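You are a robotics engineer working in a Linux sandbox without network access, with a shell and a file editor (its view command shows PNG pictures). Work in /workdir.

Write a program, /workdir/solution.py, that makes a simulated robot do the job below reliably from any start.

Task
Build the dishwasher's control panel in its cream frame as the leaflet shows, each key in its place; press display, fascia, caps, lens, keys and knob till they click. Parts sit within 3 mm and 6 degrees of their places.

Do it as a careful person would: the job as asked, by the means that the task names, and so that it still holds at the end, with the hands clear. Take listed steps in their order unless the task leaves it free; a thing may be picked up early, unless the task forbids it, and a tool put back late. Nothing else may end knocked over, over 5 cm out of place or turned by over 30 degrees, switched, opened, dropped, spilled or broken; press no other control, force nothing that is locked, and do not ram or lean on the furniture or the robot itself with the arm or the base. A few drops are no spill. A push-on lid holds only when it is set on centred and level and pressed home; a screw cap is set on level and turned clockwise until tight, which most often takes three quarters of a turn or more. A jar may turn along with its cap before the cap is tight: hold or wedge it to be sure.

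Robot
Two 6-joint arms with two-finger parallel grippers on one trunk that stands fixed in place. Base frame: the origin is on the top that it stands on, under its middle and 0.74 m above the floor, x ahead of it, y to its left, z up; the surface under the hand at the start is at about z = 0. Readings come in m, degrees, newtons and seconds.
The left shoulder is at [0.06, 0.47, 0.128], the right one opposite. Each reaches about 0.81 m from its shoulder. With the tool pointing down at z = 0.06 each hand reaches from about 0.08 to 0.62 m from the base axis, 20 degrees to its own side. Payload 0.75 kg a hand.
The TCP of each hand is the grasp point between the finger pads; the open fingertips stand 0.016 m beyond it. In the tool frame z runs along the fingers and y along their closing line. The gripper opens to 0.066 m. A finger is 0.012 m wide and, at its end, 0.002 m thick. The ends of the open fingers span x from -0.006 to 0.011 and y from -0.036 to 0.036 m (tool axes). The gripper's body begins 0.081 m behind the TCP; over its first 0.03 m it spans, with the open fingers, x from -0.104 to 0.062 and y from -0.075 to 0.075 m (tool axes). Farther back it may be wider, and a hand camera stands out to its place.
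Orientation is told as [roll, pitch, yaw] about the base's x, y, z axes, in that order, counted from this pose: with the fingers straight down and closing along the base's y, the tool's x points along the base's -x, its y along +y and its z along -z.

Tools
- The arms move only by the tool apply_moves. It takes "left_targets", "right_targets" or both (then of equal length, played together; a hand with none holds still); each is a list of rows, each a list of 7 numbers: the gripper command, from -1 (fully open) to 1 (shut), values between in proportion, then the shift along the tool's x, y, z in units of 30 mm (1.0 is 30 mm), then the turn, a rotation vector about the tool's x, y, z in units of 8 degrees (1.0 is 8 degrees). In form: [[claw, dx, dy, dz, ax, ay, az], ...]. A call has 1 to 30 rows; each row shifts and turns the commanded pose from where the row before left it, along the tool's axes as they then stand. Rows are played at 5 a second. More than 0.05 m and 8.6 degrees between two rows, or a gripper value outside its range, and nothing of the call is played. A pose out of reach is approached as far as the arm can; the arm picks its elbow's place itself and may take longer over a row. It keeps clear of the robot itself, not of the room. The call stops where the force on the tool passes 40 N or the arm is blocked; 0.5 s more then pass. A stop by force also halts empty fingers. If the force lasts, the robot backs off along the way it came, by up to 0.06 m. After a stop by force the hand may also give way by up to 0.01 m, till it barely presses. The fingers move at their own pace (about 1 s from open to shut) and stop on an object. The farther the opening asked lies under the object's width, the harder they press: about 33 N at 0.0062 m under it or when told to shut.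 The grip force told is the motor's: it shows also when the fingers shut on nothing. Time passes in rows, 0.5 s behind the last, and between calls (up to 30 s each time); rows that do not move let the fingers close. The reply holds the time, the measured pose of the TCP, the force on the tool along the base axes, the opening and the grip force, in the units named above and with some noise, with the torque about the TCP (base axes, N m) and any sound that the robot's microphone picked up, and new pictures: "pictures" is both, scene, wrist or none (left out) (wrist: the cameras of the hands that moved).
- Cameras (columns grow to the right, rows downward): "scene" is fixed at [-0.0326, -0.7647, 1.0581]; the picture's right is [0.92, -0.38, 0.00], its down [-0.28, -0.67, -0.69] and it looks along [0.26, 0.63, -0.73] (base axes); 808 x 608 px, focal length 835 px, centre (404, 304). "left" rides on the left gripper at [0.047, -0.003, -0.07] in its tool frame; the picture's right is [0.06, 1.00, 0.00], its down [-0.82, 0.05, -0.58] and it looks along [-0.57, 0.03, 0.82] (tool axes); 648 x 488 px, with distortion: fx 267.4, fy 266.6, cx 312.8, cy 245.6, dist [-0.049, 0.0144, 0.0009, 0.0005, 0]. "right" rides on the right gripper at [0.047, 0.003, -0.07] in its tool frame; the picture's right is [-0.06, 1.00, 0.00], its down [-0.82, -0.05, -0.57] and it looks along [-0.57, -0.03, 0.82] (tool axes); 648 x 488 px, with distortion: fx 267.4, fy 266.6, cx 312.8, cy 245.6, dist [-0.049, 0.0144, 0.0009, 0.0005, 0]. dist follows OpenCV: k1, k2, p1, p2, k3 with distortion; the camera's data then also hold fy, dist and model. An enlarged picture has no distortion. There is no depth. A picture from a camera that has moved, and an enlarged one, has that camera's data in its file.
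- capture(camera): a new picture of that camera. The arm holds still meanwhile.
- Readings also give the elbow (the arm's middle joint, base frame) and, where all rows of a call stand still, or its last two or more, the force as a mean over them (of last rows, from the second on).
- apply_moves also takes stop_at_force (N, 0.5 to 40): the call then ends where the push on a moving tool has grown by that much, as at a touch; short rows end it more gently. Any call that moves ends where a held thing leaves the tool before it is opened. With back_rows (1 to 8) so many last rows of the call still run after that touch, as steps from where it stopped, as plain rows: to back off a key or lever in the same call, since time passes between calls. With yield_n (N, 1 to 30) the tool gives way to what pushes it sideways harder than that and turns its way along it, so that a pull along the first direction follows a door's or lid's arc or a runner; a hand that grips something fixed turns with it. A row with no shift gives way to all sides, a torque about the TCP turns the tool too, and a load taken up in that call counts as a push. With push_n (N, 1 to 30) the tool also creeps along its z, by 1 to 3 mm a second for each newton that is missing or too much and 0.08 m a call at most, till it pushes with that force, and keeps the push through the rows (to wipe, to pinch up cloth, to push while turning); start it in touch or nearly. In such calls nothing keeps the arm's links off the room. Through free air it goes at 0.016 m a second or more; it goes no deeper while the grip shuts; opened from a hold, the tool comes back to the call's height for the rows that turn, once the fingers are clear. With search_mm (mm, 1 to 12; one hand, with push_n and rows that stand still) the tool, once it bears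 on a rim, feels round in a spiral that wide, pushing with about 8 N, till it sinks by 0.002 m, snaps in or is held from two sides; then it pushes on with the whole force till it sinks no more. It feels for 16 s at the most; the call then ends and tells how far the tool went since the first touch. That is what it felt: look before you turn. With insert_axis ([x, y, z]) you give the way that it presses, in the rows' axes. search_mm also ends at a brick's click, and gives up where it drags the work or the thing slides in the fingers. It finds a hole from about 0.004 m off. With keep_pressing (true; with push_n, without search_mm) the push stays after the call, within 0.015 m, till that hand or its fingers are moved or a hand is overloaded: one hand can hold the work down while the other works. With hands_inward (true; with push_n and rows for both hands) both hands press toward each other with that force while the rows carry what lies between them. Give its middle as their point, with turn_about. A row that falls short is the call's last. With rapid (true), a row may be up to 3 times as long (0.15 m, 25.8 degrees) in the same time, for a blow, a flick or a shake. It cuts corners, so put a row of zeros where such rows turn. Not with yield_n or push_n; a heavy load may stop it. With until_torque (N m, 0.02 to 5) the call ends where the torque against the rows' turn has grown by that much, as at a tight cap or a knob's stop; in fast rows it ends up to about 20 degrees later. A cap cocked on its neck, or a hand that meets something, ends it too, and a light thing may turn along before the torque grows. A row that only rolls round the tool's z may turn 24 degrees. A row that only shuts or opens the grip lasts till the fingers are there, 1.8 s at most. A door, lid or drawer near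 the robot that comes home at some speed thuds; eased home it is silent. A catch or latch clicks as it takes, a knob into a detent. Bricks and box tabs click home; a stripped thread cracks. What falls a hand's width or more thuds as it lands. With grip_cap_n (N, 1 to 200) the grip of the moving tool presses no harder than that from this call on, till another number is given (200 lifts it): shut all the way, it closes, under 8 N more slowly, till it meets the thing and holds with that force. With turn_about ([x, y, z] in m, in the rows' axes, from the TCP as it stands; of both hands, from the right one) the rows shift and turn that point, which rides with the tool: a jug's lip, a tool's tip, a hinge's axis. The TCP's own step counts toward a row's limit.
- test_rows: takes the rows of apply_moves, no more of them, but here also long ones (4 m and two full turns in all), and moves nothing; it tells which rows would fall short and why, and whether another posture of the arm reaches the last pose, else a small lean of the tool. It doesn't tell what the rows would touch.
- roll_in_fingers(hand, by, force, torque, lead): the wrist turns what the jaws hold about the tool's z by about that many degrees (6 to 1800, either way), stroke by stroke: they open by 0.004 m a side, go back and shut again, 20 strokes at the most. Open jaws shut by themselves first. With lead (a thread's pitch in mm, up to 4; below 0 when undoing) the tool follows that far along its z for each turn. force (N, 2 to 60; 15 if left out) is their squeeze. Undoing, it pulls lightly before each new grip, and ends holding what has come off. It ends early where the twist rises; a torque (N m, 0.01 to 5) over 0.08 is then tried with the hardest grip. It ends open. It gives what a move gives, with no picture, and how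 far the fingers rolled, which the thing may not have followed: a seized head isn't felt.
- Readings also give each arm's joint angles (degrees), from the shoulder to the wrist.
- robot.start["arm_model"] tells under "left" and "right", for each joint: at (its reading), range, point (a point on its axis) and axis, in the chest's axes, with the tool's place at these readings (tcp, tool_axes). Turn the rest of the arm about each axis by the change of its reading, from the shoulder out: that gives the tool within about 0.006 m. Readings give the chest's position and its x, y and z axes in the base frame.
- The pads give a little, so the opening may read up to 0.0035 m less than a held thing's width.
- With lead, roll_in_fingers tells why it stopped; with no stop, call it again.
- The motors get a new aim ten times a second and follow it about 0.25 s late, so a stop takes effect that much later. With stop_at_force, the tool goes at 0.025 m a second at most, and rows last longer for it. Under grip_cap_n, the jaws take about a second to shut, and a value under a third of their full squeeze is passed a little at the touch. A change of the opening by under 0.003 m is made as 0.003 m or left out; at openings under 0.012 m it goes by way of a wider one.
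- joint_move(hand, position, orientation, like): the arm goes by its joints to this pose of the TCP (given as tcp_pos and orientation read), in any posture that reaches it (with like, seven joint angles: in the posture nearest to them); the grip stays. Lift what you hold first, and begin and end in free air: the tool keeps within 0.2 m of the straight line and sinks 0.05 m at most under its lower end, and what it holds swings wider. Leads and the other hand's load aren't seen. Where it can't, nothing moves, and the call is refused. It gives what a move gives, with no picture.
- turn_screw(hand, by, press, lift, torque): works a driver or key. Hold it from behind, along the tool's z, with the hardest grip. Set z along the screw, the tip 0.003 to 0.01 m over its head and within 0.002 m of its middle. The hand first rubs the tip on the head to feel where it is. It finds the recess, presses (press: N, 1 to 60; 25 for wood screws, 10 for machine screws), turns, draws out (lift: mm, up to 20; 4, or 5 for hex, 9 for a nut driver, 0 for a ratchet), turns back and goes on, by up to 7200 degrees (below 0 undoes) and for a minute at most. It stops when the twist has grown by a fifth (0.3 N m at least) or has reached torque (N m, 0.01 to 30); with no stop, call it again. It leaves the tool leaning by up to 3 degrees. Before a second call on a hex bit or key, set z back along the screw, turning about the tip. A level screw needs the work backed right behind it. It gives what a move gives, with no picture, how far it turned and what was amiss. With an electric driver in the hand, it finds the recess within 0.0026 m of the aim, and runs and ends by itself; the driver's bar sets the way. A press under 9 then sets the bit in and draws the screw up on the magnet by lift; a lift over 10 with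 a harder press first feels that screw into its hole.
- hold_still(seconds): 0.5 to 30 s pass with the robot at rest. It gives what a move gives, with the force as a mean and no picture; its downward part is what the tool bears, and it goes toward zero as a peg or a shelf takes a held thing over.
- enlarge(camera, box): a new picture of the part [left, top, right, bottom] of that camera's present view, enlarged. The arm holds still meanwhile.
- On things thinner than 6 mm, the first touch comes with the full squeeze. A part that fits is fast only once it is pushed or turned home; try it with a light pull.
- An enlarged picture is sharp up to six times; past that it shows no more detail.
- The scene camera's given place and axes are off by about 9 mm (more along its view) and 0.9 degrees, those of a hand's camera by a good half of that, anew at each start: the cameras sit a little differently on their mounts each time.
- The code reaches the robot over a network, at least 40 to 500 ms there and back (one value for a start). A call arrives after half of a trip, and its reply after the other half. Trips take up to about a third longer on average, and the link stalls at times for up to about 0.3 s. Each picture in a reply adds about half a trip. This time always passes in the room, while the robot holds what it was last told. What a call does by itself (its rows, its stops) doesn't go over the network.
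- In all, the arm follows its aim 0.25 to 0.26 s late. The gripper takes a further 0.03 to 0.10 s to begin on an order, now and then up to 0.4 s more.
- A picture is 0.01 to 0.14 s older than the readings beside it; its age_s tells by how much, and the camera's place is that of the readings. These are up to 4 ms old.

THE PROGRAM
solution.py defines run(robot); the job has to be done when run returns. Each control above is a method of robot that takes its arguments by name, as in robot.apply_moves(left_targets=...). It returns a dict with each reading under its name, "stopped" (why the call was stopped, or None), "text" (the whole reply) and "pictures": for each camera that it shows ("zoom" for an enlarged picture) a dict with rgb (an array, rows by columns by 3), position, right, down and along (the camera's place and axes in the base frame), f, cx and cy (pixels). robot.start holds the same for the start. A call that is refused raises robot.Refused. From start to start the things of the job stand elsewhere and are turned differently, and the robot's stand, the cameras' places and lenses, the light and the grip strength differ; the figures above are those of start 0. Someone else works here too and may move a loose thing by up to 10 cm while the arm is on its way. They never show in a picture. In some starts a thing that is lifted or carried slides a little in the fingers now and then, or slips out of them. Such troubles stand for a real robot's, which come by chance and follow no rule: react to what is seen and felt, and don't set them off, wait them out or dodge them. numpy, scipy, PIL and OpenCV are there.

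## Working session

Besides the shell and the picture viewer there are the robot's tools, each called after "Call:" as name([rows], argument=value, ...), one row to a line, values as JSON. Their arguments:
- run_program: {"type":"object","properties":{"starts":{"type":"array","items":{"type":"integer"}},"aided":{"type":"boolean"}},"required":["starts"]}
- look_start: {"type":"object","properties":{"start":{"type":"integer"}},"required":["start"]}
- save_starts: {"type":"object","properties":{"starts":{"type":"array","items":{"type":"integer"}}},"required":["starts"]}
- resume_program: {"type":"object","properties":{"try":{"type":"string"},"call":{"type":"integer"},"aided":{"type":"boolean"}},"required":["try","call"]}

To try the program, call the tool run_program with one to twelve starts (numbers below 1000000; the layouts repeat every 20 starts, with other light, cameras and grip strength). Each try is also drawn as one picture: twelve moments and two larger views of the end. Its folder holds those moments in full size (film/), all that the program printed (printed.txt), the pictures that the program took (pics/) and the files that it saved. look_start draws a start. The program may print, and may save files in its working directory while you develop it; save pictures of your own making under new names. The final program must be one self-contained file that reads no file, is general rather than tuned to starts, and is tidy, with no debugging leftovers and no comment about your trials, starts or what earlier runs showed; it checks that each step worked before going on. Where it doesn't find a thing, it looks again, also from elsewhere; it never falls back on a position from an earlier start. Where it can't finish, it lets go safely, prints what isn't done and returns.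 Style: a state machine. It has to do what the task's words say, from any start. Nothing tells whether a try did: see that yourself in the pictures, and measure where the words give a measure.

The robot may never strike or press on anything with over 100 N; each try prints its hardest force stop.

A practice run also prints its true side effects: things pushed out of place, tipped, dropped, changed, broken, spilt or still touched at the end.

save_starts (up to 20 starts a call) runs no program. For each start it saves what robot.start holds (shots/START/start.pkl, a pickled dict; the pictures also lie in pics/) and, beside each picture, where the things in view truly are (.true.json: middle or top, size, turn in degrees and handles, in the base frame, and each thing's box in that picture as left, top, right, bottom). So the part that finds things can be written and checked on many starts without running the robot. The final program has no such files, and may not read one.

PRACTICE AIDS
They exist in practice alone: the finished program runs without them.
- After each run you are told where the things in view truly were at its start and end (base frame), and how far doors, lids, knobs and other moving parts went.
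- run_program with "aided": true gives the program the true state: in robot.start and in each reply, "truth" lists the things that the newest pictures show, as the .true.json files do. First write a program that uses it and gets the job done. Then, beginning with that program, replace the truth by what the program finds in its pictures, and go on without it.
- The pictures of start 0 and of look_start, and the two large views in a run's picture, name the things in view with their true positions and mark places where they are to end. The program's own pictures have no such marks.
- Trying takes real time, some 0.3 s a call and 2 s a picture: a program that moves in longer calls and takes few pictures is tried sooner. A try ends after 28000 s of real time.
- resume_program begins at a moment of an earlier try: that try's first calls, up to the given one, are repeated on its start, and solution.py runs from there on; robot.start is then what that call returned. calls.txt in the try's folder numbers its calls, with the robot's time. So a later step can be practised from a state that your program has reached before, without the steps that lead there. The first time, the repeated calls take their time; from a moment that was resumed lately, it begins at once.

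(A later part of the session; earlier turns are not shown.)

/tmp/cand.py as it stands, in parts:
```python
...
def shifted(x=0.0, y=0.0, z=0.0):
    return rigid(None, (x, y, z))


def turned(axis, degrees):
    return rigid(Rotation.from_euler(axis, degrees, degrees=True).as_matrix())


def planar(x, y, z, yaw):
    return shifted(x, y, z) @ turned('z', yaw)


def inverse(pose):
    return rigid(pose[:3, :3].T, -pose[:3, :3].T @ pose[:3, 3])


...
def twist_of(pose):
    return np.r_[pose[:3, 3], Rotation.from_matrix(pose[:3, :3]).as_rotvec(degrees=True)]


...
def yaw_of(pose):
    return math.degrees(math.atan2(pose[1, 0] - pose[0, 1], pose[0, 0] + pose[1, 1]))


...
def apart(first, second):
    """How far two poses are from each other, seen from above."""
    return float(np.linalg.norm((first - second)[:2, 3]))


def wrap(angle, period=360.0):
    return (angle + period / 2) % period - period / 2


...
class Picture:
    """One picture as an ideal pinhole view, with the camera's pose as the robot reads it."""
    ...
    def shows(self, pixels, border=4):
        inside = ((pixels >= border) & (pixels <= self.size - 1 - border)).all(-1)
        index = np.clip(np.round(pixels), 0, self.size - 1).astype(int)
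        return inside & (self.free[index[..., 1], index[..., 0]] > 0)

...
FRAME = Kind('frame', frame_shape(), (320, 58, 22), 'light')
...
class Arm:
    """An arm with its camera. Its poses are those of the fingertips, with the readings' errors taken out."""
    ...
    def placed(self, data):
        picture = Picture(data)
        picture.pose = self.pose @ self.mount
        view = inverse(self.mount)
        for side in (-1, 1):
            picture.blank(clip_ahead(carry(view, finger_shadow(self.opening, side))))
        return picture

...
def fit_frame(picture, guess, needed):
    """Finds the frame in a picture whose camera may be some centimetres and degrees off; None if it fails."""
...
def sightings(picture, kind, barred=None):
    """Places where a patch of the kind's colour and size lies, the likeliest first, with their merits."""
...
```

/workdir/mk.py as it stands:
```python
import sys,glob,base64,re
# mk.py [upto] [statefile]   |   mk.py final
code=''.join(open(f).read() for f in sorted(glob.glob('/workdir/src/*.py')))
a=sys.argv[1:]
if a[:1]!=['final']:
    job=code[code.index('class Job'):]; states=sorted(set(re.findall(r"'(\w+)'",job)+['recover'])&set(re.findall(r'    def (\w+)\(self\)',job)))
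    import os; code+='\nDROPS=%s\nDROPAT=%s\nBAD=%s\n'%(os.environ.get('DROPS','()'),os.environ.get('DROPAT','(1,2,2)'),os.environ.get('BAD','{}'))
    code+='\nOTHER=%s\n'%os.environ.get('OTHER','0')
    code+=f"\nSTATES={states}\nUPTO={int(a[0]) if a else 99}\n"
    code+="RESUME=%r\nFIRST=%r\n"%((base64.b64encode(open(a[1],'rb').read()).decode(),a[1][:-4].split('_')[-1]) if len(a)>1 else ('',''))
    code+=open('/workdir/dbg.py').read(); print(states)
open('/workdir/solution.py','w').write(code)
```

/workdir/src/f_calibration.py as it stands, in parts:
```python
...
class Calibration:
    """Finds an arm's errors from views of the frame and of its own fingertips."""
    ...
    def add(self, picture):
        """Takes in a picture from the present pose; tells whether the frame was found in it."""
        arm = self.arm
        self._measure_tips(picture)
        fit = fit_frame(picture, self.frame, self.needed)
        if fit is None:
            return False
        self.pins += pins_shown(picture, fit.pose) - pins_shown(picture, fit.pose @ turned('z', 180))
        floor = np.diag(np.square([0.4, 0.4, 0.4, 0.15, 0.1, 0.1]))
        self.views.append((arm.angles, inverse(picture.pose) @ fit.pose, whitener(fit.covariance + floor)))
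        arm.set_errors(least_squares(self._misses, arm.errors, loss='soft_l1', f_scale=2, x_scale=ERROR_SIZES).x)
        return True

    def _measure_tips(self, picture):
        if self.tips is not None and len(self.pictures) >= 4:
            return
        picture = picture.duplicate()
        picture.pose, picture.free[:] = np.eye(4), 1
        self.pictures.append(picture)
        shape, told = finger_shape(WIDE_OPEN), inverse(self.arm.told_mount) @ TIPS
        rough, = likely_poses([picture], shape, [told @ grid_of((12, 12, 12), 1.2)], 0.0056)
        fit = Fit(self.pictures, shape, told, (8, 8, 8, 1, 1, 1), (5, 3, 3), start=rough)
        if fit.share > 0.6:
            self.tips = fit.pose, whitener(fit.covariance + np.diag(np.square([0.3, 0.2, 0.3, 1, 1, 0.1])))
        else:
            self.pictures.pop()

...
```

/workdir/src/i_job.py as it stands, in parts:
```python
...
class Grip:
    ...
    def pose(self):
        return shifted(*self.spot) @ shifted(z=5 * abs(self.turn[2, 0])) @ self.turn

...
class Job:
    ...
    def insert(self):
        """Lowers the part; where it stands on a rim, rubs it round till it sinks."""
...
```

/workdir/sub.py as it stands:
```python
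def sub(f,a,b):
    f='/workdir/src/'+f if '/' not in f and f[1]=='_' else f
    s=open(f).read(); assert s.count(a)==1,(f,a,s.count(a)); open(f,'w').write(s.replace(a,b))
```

```bash
cd /workdir && nproc && cat > t60.py <<'E'
import sys,glob,json,pickle,os,time,numpy as np
from PIL import Image
from multiprocessing import Pool
sys.path.insert(0,'/workdir'); import solution as S
st=pickle.load(open('shots/0/start.pkl','rb'))
class R: start=st
ARMS={s:S.Arm(R,s) for s in ('left','right')}
def load(p):
    d=json.load(open(p[:-4]+'.json')); d['rgb']=np.array(Image.open(p).convert('RGB')); side='left' if 'left' in os.path.basename(p) else 'right'
    pic=ARMS[side].placed(d); pic.pose=S.Picture(d).pose; return pic
def site_of(d):
    for side in 'left','right':
        pic=load(f'{d}/pics/000_{side}.png')
        for _,g in S.sightings(pic,S.FRAME)[:2]:
            fit=S.fit_frame(pic,g,0.88)
            if fit and fit.count>400: return side,S.planar(*fit.pose[:2,3],S.MAT_HEIGHT,S.wrap(S.yaw_of(fit.pose)+90,180)-90)
    return None,None
def one(d):
    by,site=site_of(d)
    if site is None: return f'{d} no site'
    out=f'{d} by {by} site {site[0,3]:.0f} {site[1,3]:.0f} {S.yaw_of(site):.1f}'
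    for side in 'right','left':
        p=sorted(glob.glob(f'{d}/pics/*_{side}.png'))[1]; pic=load(p); t=time.process_time(); fit=S.fit_frame(pic,site,0.88); t=time.process_time()-t
        sg=S.sightings(pic,S.FRAME)
        out+=f' | {side} '+('FAIL' if fit is None else 'ok %.2f d %s yaw %.1f'%(fit.share,np.round((fit.pose-site)[:3,3]),S.wrap(S.yaw_of(fit.pose)-S.yaw_of(site),180)))+' t %.1f'%t
        out+=' sight '+str([(round(m,2),round(S.wrap(S.yaw_of(g)-S.yaw_of(site),180)),round(S.apart(g,site))) for m,g in sg[:1]])
    return out
if __name__=='__main__':
    ds=sorted(sum((glob.glob(f'runs/{r}_start*') for r in sys.argv[1:]),[]))
    with Pool(os.cpu_count()) as P:
        for o in P.imap(one,ds): print(o[5:],flush=True)
E
OMP_NUM_THREADS=1 timeout 560 python3 t60.py 044 036 037
```

```text
2
036_start328 by left site 284 94 -87.9 | right ok 0.97 d [-6. -4.  1.] yaw -3.5 t 0.2 sight [(0.62, -2, 7)] | left ok 0.96 d [-2. -1. -7.] yaw -0.5 t 0.4 sight [(0.68, -2, 19)]
036_start329 by left site 266 25 -91.1 | right ok 0.97 d [ 2. 14. -4.] yaw 3.3 t 0.5 sight [(0.62, 1, 33)] | left FAIL t 3.5 sight [(0.7, 1, 21)]
036_start330 by left site 268 -14 -92.6 | right ok 0.97 d [-5. 16. 11.] yaw 2.4 t 0.2 sight [(0.66, 3, 31)] | left ok 0.98 d [ 1. -4.  9.] yaw 1.0 t 0.2 sight [(0.65, 3, 18)]
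036_start331 by left site 292 -5 -91.1 | right ok 0.96 d [ -8. -24.   1.] yaw -1.1 t 0.3 sight [(0.62, 1, 36)] | left ok 0.94 d [-3. -2. -5.] yaw -0.9 t 0.3 sight [(0.63, 1, 19)]
036_start332 by left site 314 61 -91.2 | right ok 0.96 d [-44. -29.   4.] yaw 3.3 t 3.2 sight [(0.66, 1, 42)] | left ok 0.98 d [-19.   1. -16.] yaw -2.6 t 0.4 sight [(0.63, -4, 22)]
036_start333 by left site 270 30 -95.3 | right FAIL t 3.5 sight [(0.67, 10, 40)] | left ok 0.93 d [-1.  3.  7.] yaw 0.3 t 0.2 sight [(0.72, 0, 12)]
036_start334 by left site 274 36 -89.7 | right ok 0.98 d [  5. -12.   2.] yaw -1.7 t 0.2 sight [(0.68, 0, 36)] | left ok 0.99 d [1. 0. 4.] yaw 0.1 t 0.2 sight [(0.72, 0, 13)]
036_start335 by left site 288 -2 -87.8 | right ok 0.98 d [-13.  -6.   7.] yaw -7.8 t 2.4 sight [(0.71, -7, 51)] | left ok 0.95 d [-1.  0. -2.] yaw -0.6 t 0.3 sight [(0.68, -2, 15)]
036_start336 by left site 280 21 -88.6 | right ok 0.96 d [-12.  24.  -0.] yaw 2.5 t 0.2 sight [(0.69, 4, 41)] | left ok 0.98 d [-1.  2. -4.] yaw 0.2 t 0.2 sight [(0.66, -1, 16)]
036_start337 by left site 287 40 -92.4 | right ok 0.93 d [-3. -7. -6.] yaw -1.2 t 0.2 sight [(0.69, -3, 42)] | left ok 0.97 d [-3. -1. -6.] yaw -0.5 t 0.2 sight [(0.62, -3, 19)]
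036_start338 by left site 279 44 -89.8 | right ok 0.99 d [ 3.  2. -7.] yaw -4.1 t 0.2 sight [(0.7, -5, 50)] | left ok 0.99 d [-0. -2.  1.] yaw -0.1 t 0.2 sight [(0.73, 0, 17)]
036_start339 by left site 279 27 -92.5 | right ok 0.94 d [-3. 13. -0.] yaw 2.9 t 0.2 sight [(0.74, 2, 29)] | left ok 0.97 d [-2. -1. -0.] yaw 0.2 t 0.2 sight [(0.62, 2, 18)]
037_start322 no site
037_start340 by left site 276 102 -92.0 | right ok 0.97 d [-10.  -6.  -1.] yaw 4.4 t 0.4 sight [(0.6, 2, 12)] | left ok 0.96 d [-1. -2. -6.] yaw -0.1 t 0.2 sight [(0.62, 2, 21)]
037_start341 by left site 274 42 -93.1 | right ok 0.95 d [ 14. -24.   4.] yaw 1.1 t 0.3 sight [(0.63, 3, 35)] | left ok 0.96 d [-1. -4.  1.] yaw -0.4 t 0.2 sight [(0.65, -2, 18)]
037_start342 by left site 272 -35 -89.2 | right ok 0.97 d [ 6. 30.  4.] yaw -4.9 t 0.1 sight [(0.68, -6, 32)] | left ok 0.97 d [2. 2. 6.] yaw 0.4 t 0.2 sight [(0.66, -1, 13)]
037_start343 no site
037_start344 by left site 277 42 -90.8 | right ok 0.95 d [-10.  -1.  -4.] yaw 3.9 t 0.2 sight [(0.67, 6, 39)] | left ok 0.93 d [ 1. -1. -1.] yaw -0.1 t 0.2 sight [(0.72, 1, 17)]
037_start345 by left site 285 87 -89.7 | right ok 0.97 d [-5. -5. -2.] yaw 0.7 t 0.1 sight [(0.69, 0, 10)] | left FAIL t 3.3 sight [(0.74, 0, 1)]
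037_start346 by left site 284 24 -87.2 | right ok 0.96 d [ 2.  3. -0.] yaw -5.8 t 0.2 sight [(0.66, -8, 49)] | left ok 0.93 d [-3.  4. -0.] yaw 0.3 t 0.2 sight [(0.63, 2, 13)]
037_start347 by left site 285 86 -88.6 | right ok 0.98 d [-10.  -0. -10.] yaw -1.7 t 0.2 sight [(0.7, -1, 12)] | left ok 0.98 d [-3.  0.  0.] yaw -0.3 t 0.2 sight [(0.7, -1, 16)]
037_start348 by left site 276 94 -87.7 | right ok 0.99 d [ 3. -3. -0.] yaw -3.2 t 0.1 sight [(0.67, -2, 5)] | left ok 0.96 d [-2. -2.  9.] yaw -0.6 t 0.2 sight [(0.58, -2, 12)]
037_start350 by left site 267 -10 -92.2 | right ok 0.99 d [8. 2. 1.] yaw 2.0 t 0.1 sight [(0.75, 2, 46)] | left ok 0.99 d [ 2. -2.  2.] yaw 0.9 t 0.2 sight [(0.74, 2, 20)]
037_start351 by left site 289 -13 -91.0 | right ok 0.97 d [-13. -14.  -3.] yaw -1.2 t 0.2 sight [(0.61, 1, 37)] | left ok 0.95 d [-2. -2. -4.] yaw -0.8 t 0.2 sight [(0.63, 1, 20)]
044_start310 by right site 245 9 -88.0 | right ok 0.92 d [ 12. -10.   5.] yaw -1.4 t 0.2 sight [(0.69, -2, 39)] | left ok 0.98 d [ 23. -28.  12.] yaw -3.2 t 1.4 sight [(0.66, -2, 36)]
044_start314 by left site 280 34 -89.8 | right ok 0.98 d [ 10. -10. -14.] yaw -1.9 t 0.2 sight [(0.64, 0, 42)] | left ok 0.98 d [-1.  2. -5.] yaw 0.2 t 0.2 sight [(0.71, 0, 18)]
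044_start328 by left site 284 94 -87.9 | right ok 0.98 d [-6. -4.  1.] yaw -3.5 t 0.2 sight [(0.63, -2, 8)] | left ok 0.96 d [-2. -1. -7.] yaw -0.5 t 0.4 sight [(0.69, -2, 20)]
044_start329 by left site 266 25 -91.1 | right ok 0.97 d [ 3. 14. -5.] yaw 3.3 t 0.5 sight [(0.63, 1, 32)] | left FAIL t 3.4 sight [(0.69, 1, 21)]
044_start330 by left site 268 -14 -92.6 | right ok 0.97 d [-5. 16. 11.] yaw 2.4 t 0.2 sight [(0.66, 3, 31)] | left ok 0.98 d [ 1. -4.  9.] yaw 1.0 t 0.2 sight [(0.64, 3, 17)]
044_start331 by left site 292 -5 -91.1 | right ok 0.97 d [ -9. -24.   1.] yaw -1.1 t 0.3 sight [(0.63, 1, 36)] | left ok 0.94 d [-3. -2. -5.] yaw -0.9 t 0.3 sight [(0.62, 1, 18)]
044_start332 by left site 314 61 -91.2 | right ok 0.95 d [-44. -29.   4.] yaw 3.3 t 2.8 sight [(0.66, 1, 43)] | left FAIL t 3.5 sight [(0.64, -4, 22)]
044_start333 by left site 270 30 -95.3 | right FAIL t 3.5 sight [(0.67, 10, 45)] | left ok 0.97 d [-4.  2.  5.] yaw 0.0 t 0.2 sight [(0.72, 0, 7)]
044_start334 by left site 274 36 -89.7 | right ok 0.98 d [  5. -11.   3.] yaw -1.7 t 0.2 sight [(0.68, 0, 35)] | left ok 0.97 d [1. 0. 4.] yaw 0.1 t 0.2 sight [(0.72, 0, 13)]
044_start335 by left site 288 -2 -87.8 | right ok 0.98 d [-13.  -6.   7.] yaw -7.8 t 2.3 sight [(0.71, -7, 40)] | left ok 0.96 d [-1.  0. -3.] yaw -0.6 t 0.3 sight [(0.65, -2, 15)]
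044_start342 by left site 272 -35 -89.2 | right ok 0.97 d [ 6. 30.  4.] yaw -4.9 t 0.2 sight [(0.69, -6, 45)] | left ok 0.98 d [2. 2. 6.] yaw 0.4 t 0.2 sight [(0.64, -1, 14)]
044_start347 by left site 285 86 -88.6 | right ok 0.98 d [-10.  -1. -10.] yaw -1.7 t 0.2 sight [(0.69, -1, 12)] | left ok 0.97 d [-3.  0.  0.] yaw -0.3 t 0.2 sight [(0.7, -1, 16)]
```

```bash
cd /workdir && python3 - <<'E'
from sub import sub
sub('f_calibration.py', """        fit = fit_frame(picture, self.frame, self.needed)
        if fit is None:
            return False
""", """        fit = next(filter(None, (fit_frame(picture, guess, self.needed) for guess in self._guesses(picture))), None)
        if fit is None:
            return False
""")
sub('f_calibration.py', """    def _measure_tips(self, picture):
""", """    def _guesses(self, picture):
        \"\"\"Where the frame should be; in a first view, when the readings may be far off, also where it shows.\"\"\"
        yield self.frame
        if not self.views:
            for _, pose in sightings(picture, FRAME)[:2]:
                if apart(pose, self.frame) < 120:
                    turn = wrap(yaw_of(pose) - yaw_of(self.frame), 180)
                    yield planar(*pose[:3, 3], yaw_of(self.frame) + turn)

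    def _measure_tips(self, picture):
""")
E
python3 mk.py final; cat > t61.py <<'E'
from t60 import *
class C: pass
def one(d):
    by,site=site_of(d)
    if site is None: return f'{d} no site'
    out=d; rng=np.random.default_rng(int(d[-3:]))
    for side in 'right','left':
        p=sorted(glob.glob(f'{d}/pics/*_{side}.png'))[1]; pic=load(p); P0=pic.pose.copy(); ref=None
        out+=f' | {side}'
        for yaw in 0,rng.choice([-12,12]),rng.choice([-18,18]):
            c=S.shifted(*P0[:3,3]); pic.pose=S.shifted(*rng.normal(0,10,2)*(yaw!=0))@c@S.turned('z',yaw)@S.inverse(c)@P0
            o=C(); o.frame=site; o.views=[]; k=None
            for i,g in enumerate(S.Calibration._guesses(o,pic)):
                fit=S.fit_frame(pic,g,0.88)
                if fit: k=i; break
            if fit:
                v=S.inverse(pic.pose)@fit.pose; ref=v if ref is None else ref; e=S.twist_of(S.inverse(ref)@v)
                out+=f' {yaw}:g{k} {fit.share:.2f} e{np.linalg.norm(e[:3]):.1f}/{np.linalg.norm(e[3:]):.1f}'
            else: out+=f' {yaw}:FAIL'
    return out
if __name__=='__main__':
    ds=sorted(sum((glob.glob(f'runs/{r}_start*') for r in sys.argv[1:]),[]))
    with Pool(os.cpu_count()) as P:
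        for o in P.imap(one,ds): print(o[5:],flush=True)
E
OMP_NUM_THREADS=1 timeout 570 python3 t61.py 036 037
```

```text
036_start328 | right 0:g0 0.97 e0.0/0.0 -12:g1 0.97 e0.0/0.1 18:g1 0.97 e0.0/0.1 | left 0:g0 0.96 e0.0/0.0 12:g1 0.96 e0.0/0.0 18:g1 0.96 e0.0/0.0
036_start329 | right 0:g0 0.97 e0.0/0.0 12:g1 0.97 e0.0/0.0 -18:g1 0.97 e0.0/0.0 | left 0:g1 0.98 e0.0/0.0 -12:g1 0.98 e0.0/0.0 18:g1 0.98 e0.0/0.0
036_start330 | right 0:g0 0.97 e0.0/0.0 12:g1 0.96 e0.0/0.0 18:g1 0.93 e1.7/0.9 | left 0:g0 0.98 e0.0/0.0 -12:g1 0.98 e0.0/0.0 -18:g1 0.98 e0.0/0.0
036_start331 | right 0:g0 0.96 e0.0/0.0 -12:g1 0.96 e0.1/0.1 -18:g1 0.96 e0.0/0.0 | left 0:g0 0.94 e0.0/0.0 12:g1 0.94 e0.0/0.0 18:g1 0.94 e0.0/0.0
036_start332 | right 0:g0 0.96 e0.0/0.0 -12:g0 0.96 e0.0/0.0 -18:g1 0.96 e0.0/0.0 | left 0:g0 0.98 e0.0/0.0 -12:FAIL -18:FAIL
036_start333 | right 0:g1 0.97 e0.0/0.0 -12:g0 0.97 e0.0/0.0 18:g1 0.97 e0.0/0.0 | left 0:g0 0.93 e0.0/0.0 12:g1 0.93 e0.0/0.0 -18:g1 0.93 e0.0/0.0
036_start334 | right 0:g0 0.98 e0.0/0.0 12:g1 0.98 e0.0/0.0 -18:g1 0.98 e0.0/0.0 | left 0:g0 0.99 e0.0/0.0 -12:g1 0.99 e0.0/0.0 18:g1 0.99 e0.0/0.0
036_start335 | right 0:g0 0.98 e0.0/0.0 -12:g1 0.98 e0.0/0.0 -18:g1 0.98 e0.0/0.0 | left 0:g0 0.95 e0.0/0.0 12:g1 0.96 e0.0/0.0 -18:g1 0.96 e0.0/0.0
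036_start336 | right 0:g0 0.96 e0.0/0.0 -12:g0 0.90 e1.6/0.8 18:g1 0.96 e0.0/0.0 | left 0:g0 0.98 e0.0/0.0 12:g1 0.98 e0.0/0.0 -18:g1 0.98 e0.0/0.0
036_start337 | right 0:g0 0.93 e0.0/0.0 -12:g1 0.93 e0.0/0.0 -18:g1 0.93 e0.0/0.0 | left 0:g0 0.97 e0.0/0.0 12:g1 0.97 e0.0/0.0 18:g1 0.97 e0.0/0.0
036_start338 | right 0:g0 0.99 e0.0/0.0 12:g1 0.99 e0.0/0.0 18:g1 0.99 e0.0/0.0 | left 0:g0 0.99 e0.0/0.0 -12:g1 0.99 e0.0/0.0 -18:g1 0.99 e0.0/0.0
036_start339 | right 0:g0 0.94 e0.0/0.0 -12:g0 0.94 e0.0/0.0 -18:g1 0.94 e0.0/0.0 | left 0:g0 0.97 e0.0/0.0 12:g1 0.97 e0.0/0.0 18:g1 0.97 e0.0/0.0
037_start322 no site
037_start340 | right 0:g0 0.97 e0.0/0.0 -12:g0 0.98 e0.0/0.1 18:g1 0.97 e0.0/0.0 | left 0:g0 0.96 e0.0/0.0 -12:g1 0.96 e0.0/0.0 -18:g1 0.96 e0.0/0.0
037_start341 | right 0:g0 0.95 e0.0/0.0 12:g1 0.95 e0.0/0.0 18:g1 0.95 e0.0/0.0 | left 0:g0 0.96 e0.0/0.0 12:g1 0.96 e0.0/0.0 18:g1 0.96 e0.0/0.0
037_start342 | right 0:g0 0.97 e0.0/0.0 12:g0 0.97 e0.0/0.1 18:g1 0.97 e0.0/0.0 | left 0:g0 0.97 e0.0/0.0 -12:g1 0.97 e0.0/0.0 -18:g1 0.97 e0.0/0.0
037_start343 no site
037_start344 | right 0:g0 0.95 e0.0/0.0 -12:g0 0.95 e0.0/0.0 18:g1 0.95 e0.0/0.0 | left 0:g0 0.93 e0.0/0.0 12:g1 0.93 e0.0/0.0 -18:g1 0.93 e0.0/0.0
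037_start345 | right 0:g0 0.97 e0.0/0.0 -12:g0 0.95 e0.0/0.1 18:g1 0.97 e0.0/0.0 | left 0:FAIL 12:FAIL 18:FAIL
037_start346 | right 0:g0 0.96 e0.0/0.0 12:g0 0.97 e0.0/0.1 -18:g1 0.96 e0.0/0.0 | left 0:g0 0.93 e0.0/0.0 12:g1 0.93 e0.0/0.0 18:g1 0.93 e0.0/0.0
037_start347 | right 0:g0 0.98 e0.0/0.0 12:g1 0.98 e0.1/0.2 -18:g1 0.98 e0.0/0.1 | left 0:g0 0.98 e0.0/0.0 12:g1 0.98 e0.0/0.0 -18:g1 0.98 e0.0/0.0
037_start348 | right 0:g0 0.99 e0.0/0.0 -12:g1 0.99 e0.0/0.0 -18:g1 0.99 e0.0/0.0 | left 0:g0 0.96 e0.0/0.0 12:g1 0.96 e0.0/0.0 18:g1 0.96 e0.0/0.0
037_start350 | right 0:g0 0.99 e0.0/0.0 -12:g1 0.99 e0.0/0.0 18:g1 0.99 e0.0/0.0 | left 0:g0 0.99 e0.0/0.0 12:g1 0.99 e0.0/0.0 -18:g1 0.99 e0.0/0.0
037_start351 | right 0:g0 0.97 e0.0/0.0 12:g1 0.97 e0.0/0.0 18:g1 0.97 e0.0/0.0 | left 0:g0 0.95 e0.0/0.0 12:g1 0.95 e0.0/0.0 18:g1 0.95 e0.0/0.0
```

```bash
cd /workdir && python3 mk.py final && timeout 500 python3 mock.py 012 0 2>&1 | tail -8; cp solution.py bak/final_045.py; rm -rf bak/src_045; cp -r src bak/src_045; md5sum solution.py; diff bak/final_036.py solution.py; awk 'length>120' solution.py | wc -l
```

```text
The panel is built.
layout 0 clock 787 calls 508
The panel is built.
layout 1 clock 736 calls 486
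The panel is built.
layout 2 clock 678 calls 461
45a9fc7b41ddfc1da1c0d75cdcd07d69  solution.py
961c961
<         fit = fit_frame(picture, self.frame, self.needed)
---
>         fit = next(filter(None, (fit_frame(picture, guess, self.needed) for guess in self._guesses(picture))), None)
969a970,978
>     def _guesses(self, picture):
>         """Where the frame should be; in a first view, when the readings may be far off, also where it shows."""
>         yield self.frame
>         if not self.views:
>             for _, pose in sightings(picture, FRAME)[:2]:
>                 if apart(pose, self.frame) < 120:
>                     turn = wrap(yaw_of(pose) - yaw_of(self.frame), 180)
>                     yield planar(*pose[:3, 3], yaw_of(self.frame) + turn)
> 
1239a1249,1253
> def flats(count):
>     """Turns a round part's axes, and so the fingers, onto the flats of its rim: held by two corners, it rolls."""
>     return turned('z', -180 / count)
> 
> 
1253,1254c1267,1268
<          Step('dial ring', RING, shifted(SHAFT, 0, FACE)),
<          Step('knob', KNOB, shifted(SHAFT, 0, 39))]
---
>          Step('dial ring', RING, shifted(SHAFT, 0, FACE) @ flats(16)),
>          Step('knob', KNOB, shifted(SHAFT, 0, 39) @ flats(12))]
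0
```

Call:
run_program(starts=[333,349,352,353,354,355,356,357,358,359,360,361])

```text
start 333: the program ran to its end; ended at 1044 s after 574 calls; force stops 0; side effects: none; picture: runs/045_start333/film.png
truly, at the start (base frame, m): circuit board middle [0.408, 0.255, 0.05], turned -90.0 degrees; light guide middle [0.323, 0.38, 0.028], turned -90.0 degrees; dial ring middle [0.485, -0.165, 0.025], turned -90.0 degrees; display module middle [0.323, 0.27, 0.028], turned -90.0 degrees; panel fascia middle [0.408, -0.185, 0.032], turned -90.0 degrees; end cap middle [0.408, 0.43, 0.031], turned -90.0 degrees; end cap middle [0.408, -0.36, 0.031], turned -90.0 degrees; display lens middle [0.481, 0.335, 0.027], turned -90.0 degrees; power key middle [0.323, -0.32, 0.029], turned -90.0 degrees; option key middle [0.323, -0.17, 0.029], turned -90.0 degrees; option key middle [0.323, -0.27, 0.029], turned -90.0 degrees; option key middle [0.323, -0.37, 0.029], turned -90.0 degrees; start key middle [0.323, -0.22, 0.029], turned -90.0 degrees; programme knob middle [0.485, -0.255, 0.031], turned -90.0 degrees; panel frame middle [0.278, 0.035, 0.033], turned -90.0 degrees; panel kit board middle [0.363, 0.035, 0.016], turned -90.0 degrees
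truly, at the end (base frame, m): circuit board middle [0.278, 0.034, 0.05], turned -90.0 degrees; dial ring middle [0.279, -0.076, 0.057], turned -90.0 degrees; panel fascia middle [0.278, 0.035, 0.049], turned -90.0 degrees; end cap middle [0.278, 0.185, 0.046], turned -89.0 degrees; end cap middle [0.278, -0.116, 0.046], turned -90.0 degrees; display lens middle [0.28, 0.017, 0.052], turned -90.0 degrees; power key middle [0.269, 0.154, 0.054], turned -90.0 degrees; option key middle [0.269, 0.123, 0.054], turned -90.0 degrees; option key middle [0.269, 0.097, 0.054], turned -89.0 degrees; option key middle [0.269, 0.071, 0.054], turned -90.0 degrees; start key middle [0.269, -0.035, 0.054], turned -90.0 degrees; programme knob middle [0.279, -0.076, 0.07], turned -90.0 degrees
fascia: the part is not where it was seen
The panel is built.

start 349: the program ran to its end; ended at 1069 s after 621 calls; force stops 0; side effects: none; picture: runs/045_start349/film.png
truly, at the start (base frame, m): circuit board middle [0.408, 0.255, 0.05], turned -90.0 degrees; light guide middle [0.323, 0.38, 0.028], turned -90.0 degrees; dial ring middle [0.485, -0.165, 0.025], turned -90.0 degrees; display module middle [0.323, 0.27, 0.028], turned -90.0 degrees; panel fascia middle [0.408, -0.185, 0.032], turned -90.0 degrees; end cap middle [0.408, 0.43, 0.031], turned -90.0 degrees; end cap middle [0.408, -0.36, 0.031], turned -90.0 degrees; display lens middle [0.481, 0.335, 0.027], turned -90.0 degrees; power key middle [0.323, -0.32, 0.029], turned -90.0 degrees; option key middle [0.323, -0.17, 0.029], turned -90.0 degrees; option key middle [0.323, -0.27, 0.029], turned -90.0 degrees; option key middle [0.323, -0.37, 0.029], turned -90.0 degrees; start key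 middle [0.323, -0.22, 0.029], turned -90.0 degrees; programme knob middle [0.485, -0.255, 0.031], turned -90.0 degrees; panel frame middle [0.278, 0.035, 0.033], turned -90.0 degrees; panel kit board middle [0.363, 0.035, 0.016], turned -90.0 degrees
truly, at the end (base frame, m): circuit board middle [0.278, 0.035, 0.05], turned -90.0 degrees; dial ring middle [0.278, -0.076, 0.057], turned -90.0 degrees; panel fascia middle [0.278, 0.035, 0.049], turned -90.0 degrees; end cap middle [0.278, 0.185, 0.046], turned -90.0 degrees; end cap middle [0.278, -0.116, 0.046], turned -89.0 degrees; display lens middle [0.28, 0.017, 0.052], turned -90.0 degrees; power key middle [0.269, 0.154, 0.054], turned -90.0 degrees; option key middle [0.269, 0.123, 0.054], turned -90.0 degrees; option key middle [0.269, 0.097, 0.054], turned -90.0 degrees; option key middle [0.269, 0.071, 0.054], turned -90.0 degrees; start key middle [0.269, -0.035, 0.054], turned -90.0 degrees; programme knob middle [0.279, -0.075, 0.07], turned -90.0 degrees
Half key: the part is not where it was seen
Dry key: the part is not where it was seen
Delay key: the part is not where it was seen
The panel is built.

start 352: the program ran to its end; ended at 923 s after 573 calls; force stops 0; side effects: none; picture: runs/045_start352/film.png
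truly, at the start (base frame, m): circuit board middle [0.408, 0.255, 0.05], turned -90.0 degrees; light guide middle [0.323, 0.38, 0.028], turned -90.0 degrees; dial ring middle [0.485, -0.165, 0.025], turned -90.0 degrees; display module middle [0.323, 0.27, 0.028], turned -90.0 degrees; panel fascia middle [0.408, -0.185, 0.032], turned -90.0 degrees; end cap middle [0.408, 0.43, 0.031], turned -90.0 degrees; end cap middle [0.408, -0.36, 0.031], turned -90.0 degrees; display lens middle [0.481, 0.335, 0.027], turned -90.0 degrees; power key middle [0.323, -0.32, 0.029], turned -90.0 degrees; option key middle [0.323, -0.17, 0.029], turned -90.0 degrees; option key middle [0.323, -0.27, 0.029], turned -90.0 degrees; option key middle [0.323, -0.37, 0.029], turned -90.0 degrees; start key middle [0.323, -0.22, 0.029], turned -90.0 degrees; programme knob middle [0.485, -0.255, 0.031], turned -90.0 degrees; panel frame middle [0.278, 0.035, 0.033], turned -90.0 degrees; panel kit board middle [0.363, 0.035, 0.016], turned -90.0 degrees
truly, at the end (base frame, m): circuit board middle [0.279, 0.036, 0.05], turned -90.0 degrees; dial ring middle [0.279, -0.075, 0.057], turned -90.0 degrees; panel fascia middle [0.279, 0.036, 0.049], turned -90.0 degrees; end cap middle [0.279, 0.186, 0.046], turned -90.0 degrees; end cap middle [0.279, -0.115, 0.046], turned -90.0 degrees; display lens middle [0.281, 0.018, 0.052], turned -90.0 degrees; power key middle [0.269, 0.155, 0.054], turned -90.0 degrees; option key middle [0.269, 0.124, 0.054], turned -90.0 degrees; option key middle [0.269, 0.098, 0.054], turned -90.0 degrees; option key middle [0.269, 0.072, 0.054], turned -91.0 degrees; start key middle [0.27, -0.034, 0.054], turned -90.0 degrees; programme knob middle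 [0.279, -0.074, 0.07], turned -90.0 degrees
The panel is built.

start 353: the program ran to its end; ended at 1091 s after 627 calls; force stops 0; side effects: none; picture: runs/045_start353/film.png
truly, at the start (base frame, m): circuit board middle [0.408, 0.255, 0.05], turned -90.0 degrees; light guide middle [0.323, 0.38, 0.028], turned -90.0 degrees; dial ring middle [0.485, -0.165, 0.025], turned -90.0 degrees; display module middle [0.323, 0.27, 0.028], turned -90.0 degrees; panel fascia middle [0.408, -0.185, 0.032], turned -90.0 degrees; end cap middle [0.408, 0.43, 0.031], turned -90.0 degrees; end cap middle [0.408, -0.36, 0.031], turned -90.0 degrees; display lens middle [0.481, 0.335, 0.027], turned -90.0 degrees; power key middle [0.323, -0.32, 0.029], turned -90.0 degrees; option key middle [0.323, -0.17, 0.029], turned -90.0 degrees; option key middle [0.323, -0.27, 0.029], turned -90.0 degrees; option key middle [0.323, -0.37, 0.029], turned -90.0 degrees; start key middle [0.323, -0.22, 0.029], turned -90.0 degrees; programme knob middle [0.485, -0.255, 0.031], turned -90.0 degrees; panel frame middle [0.278, 0.035, 0.033], turned -90.0 degrees; panel kit board middle [0.363, 0.035, 0.016], turned -90.0 degrees
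truly, at the end (base frame, m): circuit board middle [0.278, 0.036, 0.05], turned -90.0 degrees; dial ring middle [0.277, -0.075, 0.057], turned -90.0 degrees; panel fascia middle [0.278, 0.035, 0.049], turned -90.0 degrees; end cap middle [0.278, 0.186, 0.046], turned -90.0 degrees; end cap middle [0.278, -0.115, 0.046], turned -90.0 degrees; display lens middle [0.28, 0.017, 0.052], turned -90.0 degrees; power key middle [0.269, 0.154, 0.054], turned -90.0 degrees; option key middle [0.269, 0.123, 0.054], turned -90.0 degrees; option key middle [0.269, 0.097, 0.054], turned -89.0 degrees; option key middle [0.269, 0.071, 0.054], turned -90.0 degrees; start key middle [0.269, -0.035, 0.054], turned -90.0 degrees; programme knob middle [0.278, -0.074, 0.07], turned -90.0 degrees
Half key: the part is not where it was seen
Dry key: the part is not where it was seen
Delay key: the part is not where it was seen
The panel is built.

start 354: the program ran to its end; ended at 1031 s after 597 calls; force stops 0; side effects: none; picture: runs/045_start354/film.png
truly, at the start (base frame, m): circuit board middle [0.408, 0.255, 0.05], turned -90.0 degrees; light guide middle [0.323, 0.38, 0.028], turned -90.0 degrees; dial ring middle [0.485, -0.165, 0.025], turned -90.0 degrees; display module middle [0.323, 0.27, 0.028], turned -90.0 degrees; panel fascia middle [0.408, -0.185, 0.032], turned -90.0 degrees; end cap middle [0.408, 0.43, 0.031], turned -90.0 degrees; end cap middle [0.408, -0.36, 0.031], turned -90.0 degrees; display lens middle [0.481, 0.335, 0.027], turned -90.0 degrees; power key middle [0.323, -0.32, 0.029], turned -90.0 degrees; option key middle [0.323, -0.17, 0.029], turned -90.0 degrees; option key middle [0.323, -0.27, 0.029], turned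 -90.0 degrees; option key middle [0.323, -0.37, 0.029], turned -90.0 degrees; start key middle [0.323, -0.22, 0.029], turned -90.0 degrees; programme knob middle [0.485, -0.255, 0.031], turned -90.0 degrees; panel frame middle [0.278, 0.035, 0.033], turned -90.0 degrees; panel kit board middle [0.363, 0.035, 0.016], turned -90.0 degrees
truly, at the end (base frame, m): circuit board middle [0.277, 0.034, 0.05], turned -90.0 degrees; dial ring middle [0.277, -0.076, 0.057], turned -90.0 degrees; panel fascia middle [0.277, 0.035, 0.049], turned -90.0 degrees; end cap middle [0.277, 0.185, 0.046], turned -90.0 degrees; end cap middle [0.278, -0.116, 0.046], turned -90.0 degrees; display lens middle [0.28, 0.017, 0.052], turned -90.0 degrees; power key middle [0.268, 0.154, 0.054], turned -91.0 degrees; option key middle [0.268, 0.123, 0.054], turned -90.0 degrees; option key middle [0.268, 0.097, 0.054], turned -90.0 degrees; option key middle [0.268, 0.071, 0.054], turned -90.0 degrees; start key middle [0.269, -0.035, 0.054], turned -90.0 degrees; programme knob middle [0.277, -0.076, 0.07], turned -89.0 degrees
Start key: the part is not where it was seen
The panel is built.

start 355: the program ran to its end; ended at 889 s after 547 calls; force stops 0; side effects: none; picture: runs/045_start355/film.png
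truly, at the start (base frame, m): circuit board middle [0.408, 0.205, 0.05], turned -90.0 degrees; light guide middle [0.323, 0.33, 0.028], turned -90.0 degrees; dial ring middle [0.485, -0.215, 0.025], turned -90.0 degrees; display module middle [0.323, 0.22, 0.028], turned -90.0 degrees; panel fascia middle [0.408, -0.235, 0.032], turned -90.0 degrees; end cap middle [0.408, 0.38, 0.031], turned -90.0 degrees; end cap middle [0.408, -0.41, 0.031], turned -90.0 degrees; display lens middle [0.481, 0.285, 0.027], turned -90.0 degrees; power key middle [0.323, -0.37, 0.029], turned -90.0 degrees; option key middle [0.323, -0.22, 0.029], turned -90.0 degrees; option key middle [0.323, -0.32, 0.029], turned -90.0 degrees; option key middle [0.323, -0.42, 0.029], turned -90.0 degrees; start key middle [0.323, -0.27, 0.029], turned -90.0 degrees; programme knob middle [0.485, -0.305, 0.031], turned -90.0 degrees; panel frame middle [0.278, -0.015, 0.033], turned -90.0 degrees; panel kit board middle [0.363, -0.015, 0.016], turned -90.0 degrees
truly, at the end (base frame, m): circuit board middle [0.278, -0.015, 0.05], turned -90.0 degrees; dial ring middle [0.277, -0.126, 0.057], turned -88.0 degrees; panel fascia middle [0.278, -0.015, 0.049], turned -90.0 degrees; end cap middle [0.277, 0.135, 0.046], turned -90.0 degrees; end cap middle [0.278, -0.166, 0.046], turned -90.0 degrees; display lens middle [0.279, -0.033, 0.052], turned -90.0 degrees; power key middle [0.269, 0.104, 0.054], turned -90.0 degrees; option key middle [0.269, 0.073, 0.054], turned -90.0 degrees; option key middle [0.269, 0.047, 0.054], turned -90.0 degrees; option key middle [0.269, 0.021, 0.054], turned -90.0 degrees; start key middle [0.268, -0.085, 0.054], turned -90.0 degrees; programme knob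 middle [0.277, -0.125, 0.07], turned -93.0 degrees
The panel is built.

start 356: the program ran to its end; ended at 1023 s after 581 calls; force stops 0; side effects: none; picture: runs/045_start356/film.png
truly, at the start (base frame, m): circuit board middle [0.408, 0.255, 0.05], turned -90.0 degrees; light guide middle [0.323, 0.38, 0.028], turned -90.0 degrees; dial ring middle [0.485, -0.165, 0.025], turned -90.0 degrees; display module middle [0.323, 0.27, 0.028], turned -90.0 degrees; panel fascia middle [0.408, -0.185, 0.032], turned -90.0 degrees; end cap middle [0.408, 0.43, 0.031], turned -90.0 degrees; end cap middle [0.408, -0.36, 0.031], turned -90.0 degrees; display lens middle [0.481, 0.335, 0.027], turned -90.0 degrees; power key middle [0.323, -0.32, 0.029], turned -90.0 degrees; option key middle [0.323, -0.17, 0.029], turned -90.0 degrees; option key middle [0.323, -0.27, 0.029], turned -90.0 degrees; option key middle [0.323, -0.37, 0.029], turned -90.0 degrees; start key middle [0.323, -0.22, 0.029], turned -90.0 degrees; programme knob middle [0.485, -0.255, 0.031], turned -90.0 degrees; panel frame middle [0.278, 0.035, 0.033], turned -90.0 degrees; panel kit board middle [0.363, 0.035, 0.016], turned -90.0 degrees
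truly, at the end (base frame, m): circuit board middle [0.278, 0.035, 0.05], turned -90.0 degrees; dial ring middle [0.277, -0.075, 0.057], turned -91.0 degrees; panel fascia middle [0.278, 0.035, 0.049], turned -90.0 degrees; end cap middle [0.278, 0.185, 0.046], turned -90.0 degrees; end cap middle [0.277, -0.115, 0.046], turned -90.0 degrees; display lens middle [0.28, 0.017, 0.052], turned -90.0 degrees; power key middle [0.269, 0.154, 0.054], turned -89.0 degrees; option key middle [0.269, 0.123, 0.054], turned -90.0 degrees; option key middle [0.269, 0.097, 0.054], turned -90.0 degrees; option key middle [0.269, 0.071, 0.054], turned -90.0 degrees; start key middle [0.269, -0.035, 0.054], turned -90.0 degrees; programme knob middle [0.278, -0.075, 0.07], turned -90.0 degrees
The panel is built.

start 357: the program ran to its end; ended at 931 s after 587 calls; force stops 0; side effects: none; picture: runs/045_start357/film.png
truly, at the start (base frame, m): circuit board middle [0.408, 0.255, 0.05], turned -90.0 degrees; light guide middle [0.323, 0.38, 0.028], turned -90.0 degrees; dial ring middle [0.485, -0.165, 0.025], turned -90.0 degrees; display module middle [0.323, 0.27, 0.028], turned -90.0 degrees; panel fascia middle [0.408, -0.185, 0.032], turned -90.0 degrees; end cap middle [0.408, 0.43, 0.031], turned -90.0 degrees; end cap middle [0.408, -0.36, 0.031], turned -90.0 degrees; display lens middle [0.481, 0.335, 0.027], turned -90.0 degrees; power key middle [0.323, -0.32, 0.029], turned -90.0 degrees; option key middle [0.323, -0.17, 0.029], turned -90.0 degrees; option key middle [0.323, -0.27, 0.029], turned -90.0 degrees; option key middle [0.323, -0.37, 0.029], turned -90.0 degrees; start key middle [0.323, -0.22, 0.029], turned -90.0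 degrees; programme knob middle [0.485, -0.255, 0.031], turned -90.0 degrees; panel frame middle [0.278, 0.035, 0.033], turned -90.0 degrees; panel kit board middle [0.363, 0.035, 0.016], turned -90.0 degrees
truly, at the end (base frame, m): circuit board middle [0.278, 0.035, 0.05], turned -90.0 degrees; dial ring middle [0.278, -0.075, 0.057], turned -91.0 degrees; panel fascia middle [0.278, 0.035, 0.049], turned -90.0 degrees; end cap middle [0.278, 0.186, 0.046], turned -90.0 degrees; end cap middle [0.278, -0.115, 0.046], turned -90.0 degrees; display lens middle [0.28, 0.017, 0.052], turned -90.0 degrees; power key middle [0.269, 0.154, 0.054], turned -90.0 degrees; option key middle [0.269, 0.123, 0.054], turned -90.0 degrees; option key middle [0.269, 0.097, 0.054], turned -90.0 degrees; option key middle [0.269, 0.071, 0.054], turned -90.0 degrees; start key middle [0.269, -0.035, 0.054], turned -91.0 degrees; programme knob middle [0.278, -0.075, 0.07], turned -90.0 degrees
light guide: it may have slid in the fingers
The panel is built.

start 358: the program ran to its end; ended at 1068 s after 586 calls; force stops 0; side effects: none; picture: runs/045_start358/film.png
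truly, at the start (base frame, m): circuit board middle [0.408, 0.255, 0.05], turned -90.0 degrees; light guide middle [0.323, 0.38, 0.028], turned -90.0 degrees; dial ring middle [0.485, -0.165, 0.025], turned -90.0 degrees; display module middle [0.323, 0.27, 0.028], turned -90.0 degrees; panel fascia middle [0.408, -0.185, 0.032], turned -90.0 degrees; end cap middle [0.408, 0.43, 0.031], turned -90.0 degrees; end cap middle [0.408, -0.36, 0.031], turned -90.0 degrees; power key middle [0.323, -0.32, 0.029], turned -90.0 degrees; option key middle [0.323, -0.17, 0.029], turned -90.0 degrees; option key middle [0.323, -0.27, 0.029], turned -90.0 degrees; option key middle [0.323, -0.37, 0.029], turned -90.0 degrees; start key middle [0.323, -0.22, 0.029], turned -90.0 degrees; programme knob middle [0.485, -0.255, 0.031], turned -90.0 degrees; panel frame middle [0.278, 0.035, 0.033], turned -90.0 degrees; panel kit board middle [0.363, 0.035, 0.016], turned -90.0 degrees; panel leaflet middle [0.638, 0.035, 0.133], turned -90.0 degrees
truly, at the end (base frame, m): circuit board middle [0.278, 0.036, 0.05], turned -90.0 degrees; dial ring middle [0.278, -0.075, 0.057], turned -89.0 degrees; panel fascia middle [0.278, 0.035, 0.049], turned -90.0 degrees; end cap middle [0.278, 0.185, 0.046], turned -90.0 degrees; end cap middle [0.278, -0.115, 0.046], turned -90.0 degrees; display lens middle [0.28, 0.017, 0.052], turned -90.0 degrees; power key middle [0.269, 0.154, 0.054], turned -90.0 degrees; option key middle [0.269, 0.123, 0.054], turned -90.0 degrees; option key middle [0.269, 0.097, 0.054], turned -90.0 degrees; option key middle [0.269, 0.071, 0.054], turned -90.0 degrees; start key middle [0.269, -0.035, 0.054], turned -90.0 degrees; programme knob middle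 [0.279, -0.074, 0.07], turned -90.0 degrees
light guide: it may have slid in the fingers
On/Off key: it may have slid in the fingers
The panel is built.

start 359: the program ran to its end; ended at 1018 s after 588 calls; force stops 0; side effects: none; picture: runs/045_start359/film.png
truly, at the start (base frame, m): circuit board middle [0.408, 0.255, 0.05], turned -90.0 degrees; light guide middle [0.323, 0.38, 0.028], turned -90.0 degrees; dial ring middle [0.485, -0.165, 0.025], turned -90.0 degrees; display module middle [0.323, 0.27, 0.028], turned -90.0 degrees; panel fascia middle [0.408, -0.185, 0.032], turned -90.0 degrees; end cap middle [0.408, 0.43, 0.031], turned -90.0 degrees; end cap middle [0.408, -0.36, 0.031], turned -90.0 degrees; display lens middle [0.481, 0.335, 0.027], turned -90.0 degrees; power key middle [0.323, -0.32, 0.029], turned -90.0 degrees; option key middle [0.323, -0.17, 0.029], turned -90.0 degrees; option key middle [0.323, -0.27, 0.029], turned -90.0 degrees; option key middle [0.323, -0.37, 0.029], turned -90.0 degrees; start key middle [0.323, -0.22, 0.029], turned -90.0 degrees; programme knob middle [0.485, -0.255, 0.031], turned -90.0 degrees; panel frame middle [0.278, 0.035, 0.033], turned -90.0 degrees; panel kit board middle [0.363, 0.035, 0.016], turned -90.0 degrees
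truly, at the end (base frame, m): circuit board middle [0.278, 0.035, 0.05], turned -90.0 degrees; dial ring middle [0.278, -0.075, 0.057], turned -90.0 degrees; panel fascia middle [0.278, 0.035, 0.049], turned -90.0 degrees; end cap middle [0.278, 0.186, 0.046], turned -90.0 degrees; end cap middle [0.278, -0.115, 0.046], turned -90.0 degrees; display lens middle [0.28, 0.017, 0.052], turned -90.0 degrees; power key middle [0.269, 0.154, 0.054], turned -90.0 degrees; option key middle [0.269, 0.123, 0.054], turned -90.0 degrees; option key middle [0.269, 0.097, 0.054], turned -90.0 degrees; option key middle [0.269, 0.071, 0.054], turned -90.0 degrees; start key middle [0.269, -0.035, 0.054], turned -90.0 degrees; programme knob middle [0.279, -0.075, 0.07], turned -90.0 degrees
circuit board: it may have slid in the fingers
The panel is built.

start 360: the program ran to its end; ended at 1055 s after 639 calls; force stops 0; side effects: none; picture: runs/045_start360/film.png
truly, at the start (base frame, m): circuit board middle [0.408, 0.305, 0.05], turned -90.0 degrees; light guide middle [0.323, 0.43, 0.028], turned -90.0 degrees; dial ring middle [0.485, -0.115, 0.025], turned -90.0 degrees; display module middle [0.323, 0.32, 0.028], turned -90.0 degrees; panel fascia middle [0.408, -0.135, 0.032], turned -90.0 degrees; end cap middle [0.408, 0.48, 0.031], turned -90.0 degrees; end cap middle [0.408, -0.31, 0.031], turned -90.0 degrees; power key middle [0.323, -0.27, 0.029], turned -90.0 degrees; option key middle [0.323, -0.12, 0.029], turned -90.0 degrees; option key middle [0.323, -0.22, 0.029], turned -90.0 degrees; option key middle [0.323, -0.32, 0.029], turned -90.0 degrees; start key middle [0.323, -0.17, 0.029], turned -90.0 degrees; programme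 knob middle [0.485, -0.205, 0.031], turned -90.0 degrees; panel frame middle [0.278, 0.085, 0.033], turned -90.0 degrees; panel kit board middle [0.363, 0.085, 0.016], turned -90.0 degrees; panel leaflet middle [0.643, 0.096, 0.133], turned -88.0 degrees
truly, at the end (base frame, m): circuit board middle [0.279, 0.085, 0.05], turned -90.0 degrees; dial ring middle [0.278, -0.026, 0.057], turned -90.0 degrees; panel fascia middle [0.278, 0.085, 0.049], turned -90.0 degrees; end cap middle [0.278, 0.235, 0.046], turned -90.0 degrees; end cap middle [0.278, -0.066, 0.046], turned -90.0 degrees; display lens middle [0.28, 0.067, 0.052], turned -90.0 degrees; power key middle [0.269, 0.203, 0.054], turned -90.0 degrees; option key middle [0.269, 0.172, 0.054], turned -90.0 degrees; option key middle [0.269, 0.146, 0.054], turned -90.0 degrees; option key middle [0.269, 0.12, 0.054], turned -90.0 degrees; start key middle [0.269, 0.014, 0.054], turned -90.0 degrees; programme knob middle [0.279, -0.025, 0.07], turned -90.0 degrees; panel frame middle [0.278, 0.085, 0.033], turned -90.0 degrees; panel kit board middle [0.363, 0.085, 0.016], turned -90.0 degrees
light guide: the part is not where it was seen
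The panel is built.

start 361: the program ran to its end; ended at 1069 s after 571 calls; force stops 0; side effects: none; picture: runs/045_start361/film.png
truly, at the start (base frame, m): circuit board middle [0.408, 0.255, 0.05], turned -90.0 degrees; light guide middle [0.323, 0.38, 0.028], turned -90.0 degrees; dial ring middle [0.485, -0.165, 0.025], turned -90.0 degrees; display module middle [0.323, 0.27, 0.028], turned -90.0 degrees; panel fascia middle [0.408, -0.185, 0.032], turned -90.0 degrees; end cap middle [0.408, 0.43, 0.031], turned -90.0 degrees; end cap middle [0.408, -0.36, 0.031], turned -90.0 degrees; display lens middle [0.481, 0.335, 0.027], turned -90.0 degrees; power key middle [0.323, -0.32, 0.029], turned -90.0 degrees; option key middle [0.323, -0.17, 0.029], turned -90.0 degrees; option key middle [0.323, -0.27, 0.029], turned -90.0 degrees; option key middle [0.323, -0.37, 0.029], turned -90.0 degrees; start key middle [0.323, -0.22, 0.029], turned -90.0 degrees; programme knob middle [0.485, -0.255, 0.031], turned -90.0 degrees; panel frame middle [0.278, 0.035, 0.033], turned -90.0 degrees; panel kit board middle [0.363, 0.035, 0.016], turned -90.0 degrees
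truly, at the end (base frame, m): circuit board middle [0.278, 0.035, 0.05], turned -90.0 degrees; dial ring middle [0.278, -0.076, 0.057], turned -90.0 degrees; panel fascia middle [0.278, 0.035, 0.049], turned -90.0 degrees; end cap middle [0.277, 0.185, 0.046], turned -90.0 degrees; end cap middle [0.278, -0.116, 0.046], turned -90.0 degrees; display lens middle [0.28, 0.017, 0.052], turned -90.0 degrees; power key middle [0.268, 0.154, 0.054], turned -90.0 degrees; option key middle [0.269, 0.123, 0.054], turned -90.0 degrees; option key middle [0.269, 0.097, 0.054], turned -90.0 degrees; option key middle [0.269, 0.071, 0.054], turned -90.0 degrees; start key middle [0.269, -0.035, 0.054], turned -89.0 degrees; programme knob middle [0.278, -0.075, 0.07], turned -91.0 degrees
light guide: it may have slid in the fingers
display: it may have slid in the fingers
The panel is built.
```

```bash
cd /workdir; ls runs/045_start349/film; python3 - <<'E'
from PIL import Image
im=Image.open('runs/045_start349/film.png'); print(im.size)
import glob
for f in sorted(glob.glob('runs/045_start349/film/*')): print(f,Image.open(f).size if f.endswith('png') else '')
E
```

```text
00_0s.png
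01_42s.png
02_75s.png
03_124s.png
04_184s.png
05_262s.png
06_335s.png
07_463s.png
08_639s.png
09_860s.png
10_954s.png
11_1069s.png
(1280, 1000)
runs/045_start349/film/00_0s.png (640, 400)
runs/045_start349/film/01_42s.png (640, 400)
runs/045_start349/film/02_75s.png (640, 400)
runs/045_start349/film/03_124s.png (640, 400)
runs/045_start349/film/04_184s.png (640, 400)
runs/045_start349/film/05_262s.png (640, 400)
runs/045_start349/film/06_335s.png (640, 400)
runs/045_start349/film/07_463s.png (640, 400)
runs/045_start349/film/08_639s.png (640, 400)
runs/045_start349/film/09_860s.png (640, 400)
runs/045_start349/film/10_954s.png (640, 400)
runs/045_start349/film/11_1069s.png (640, 400)
```

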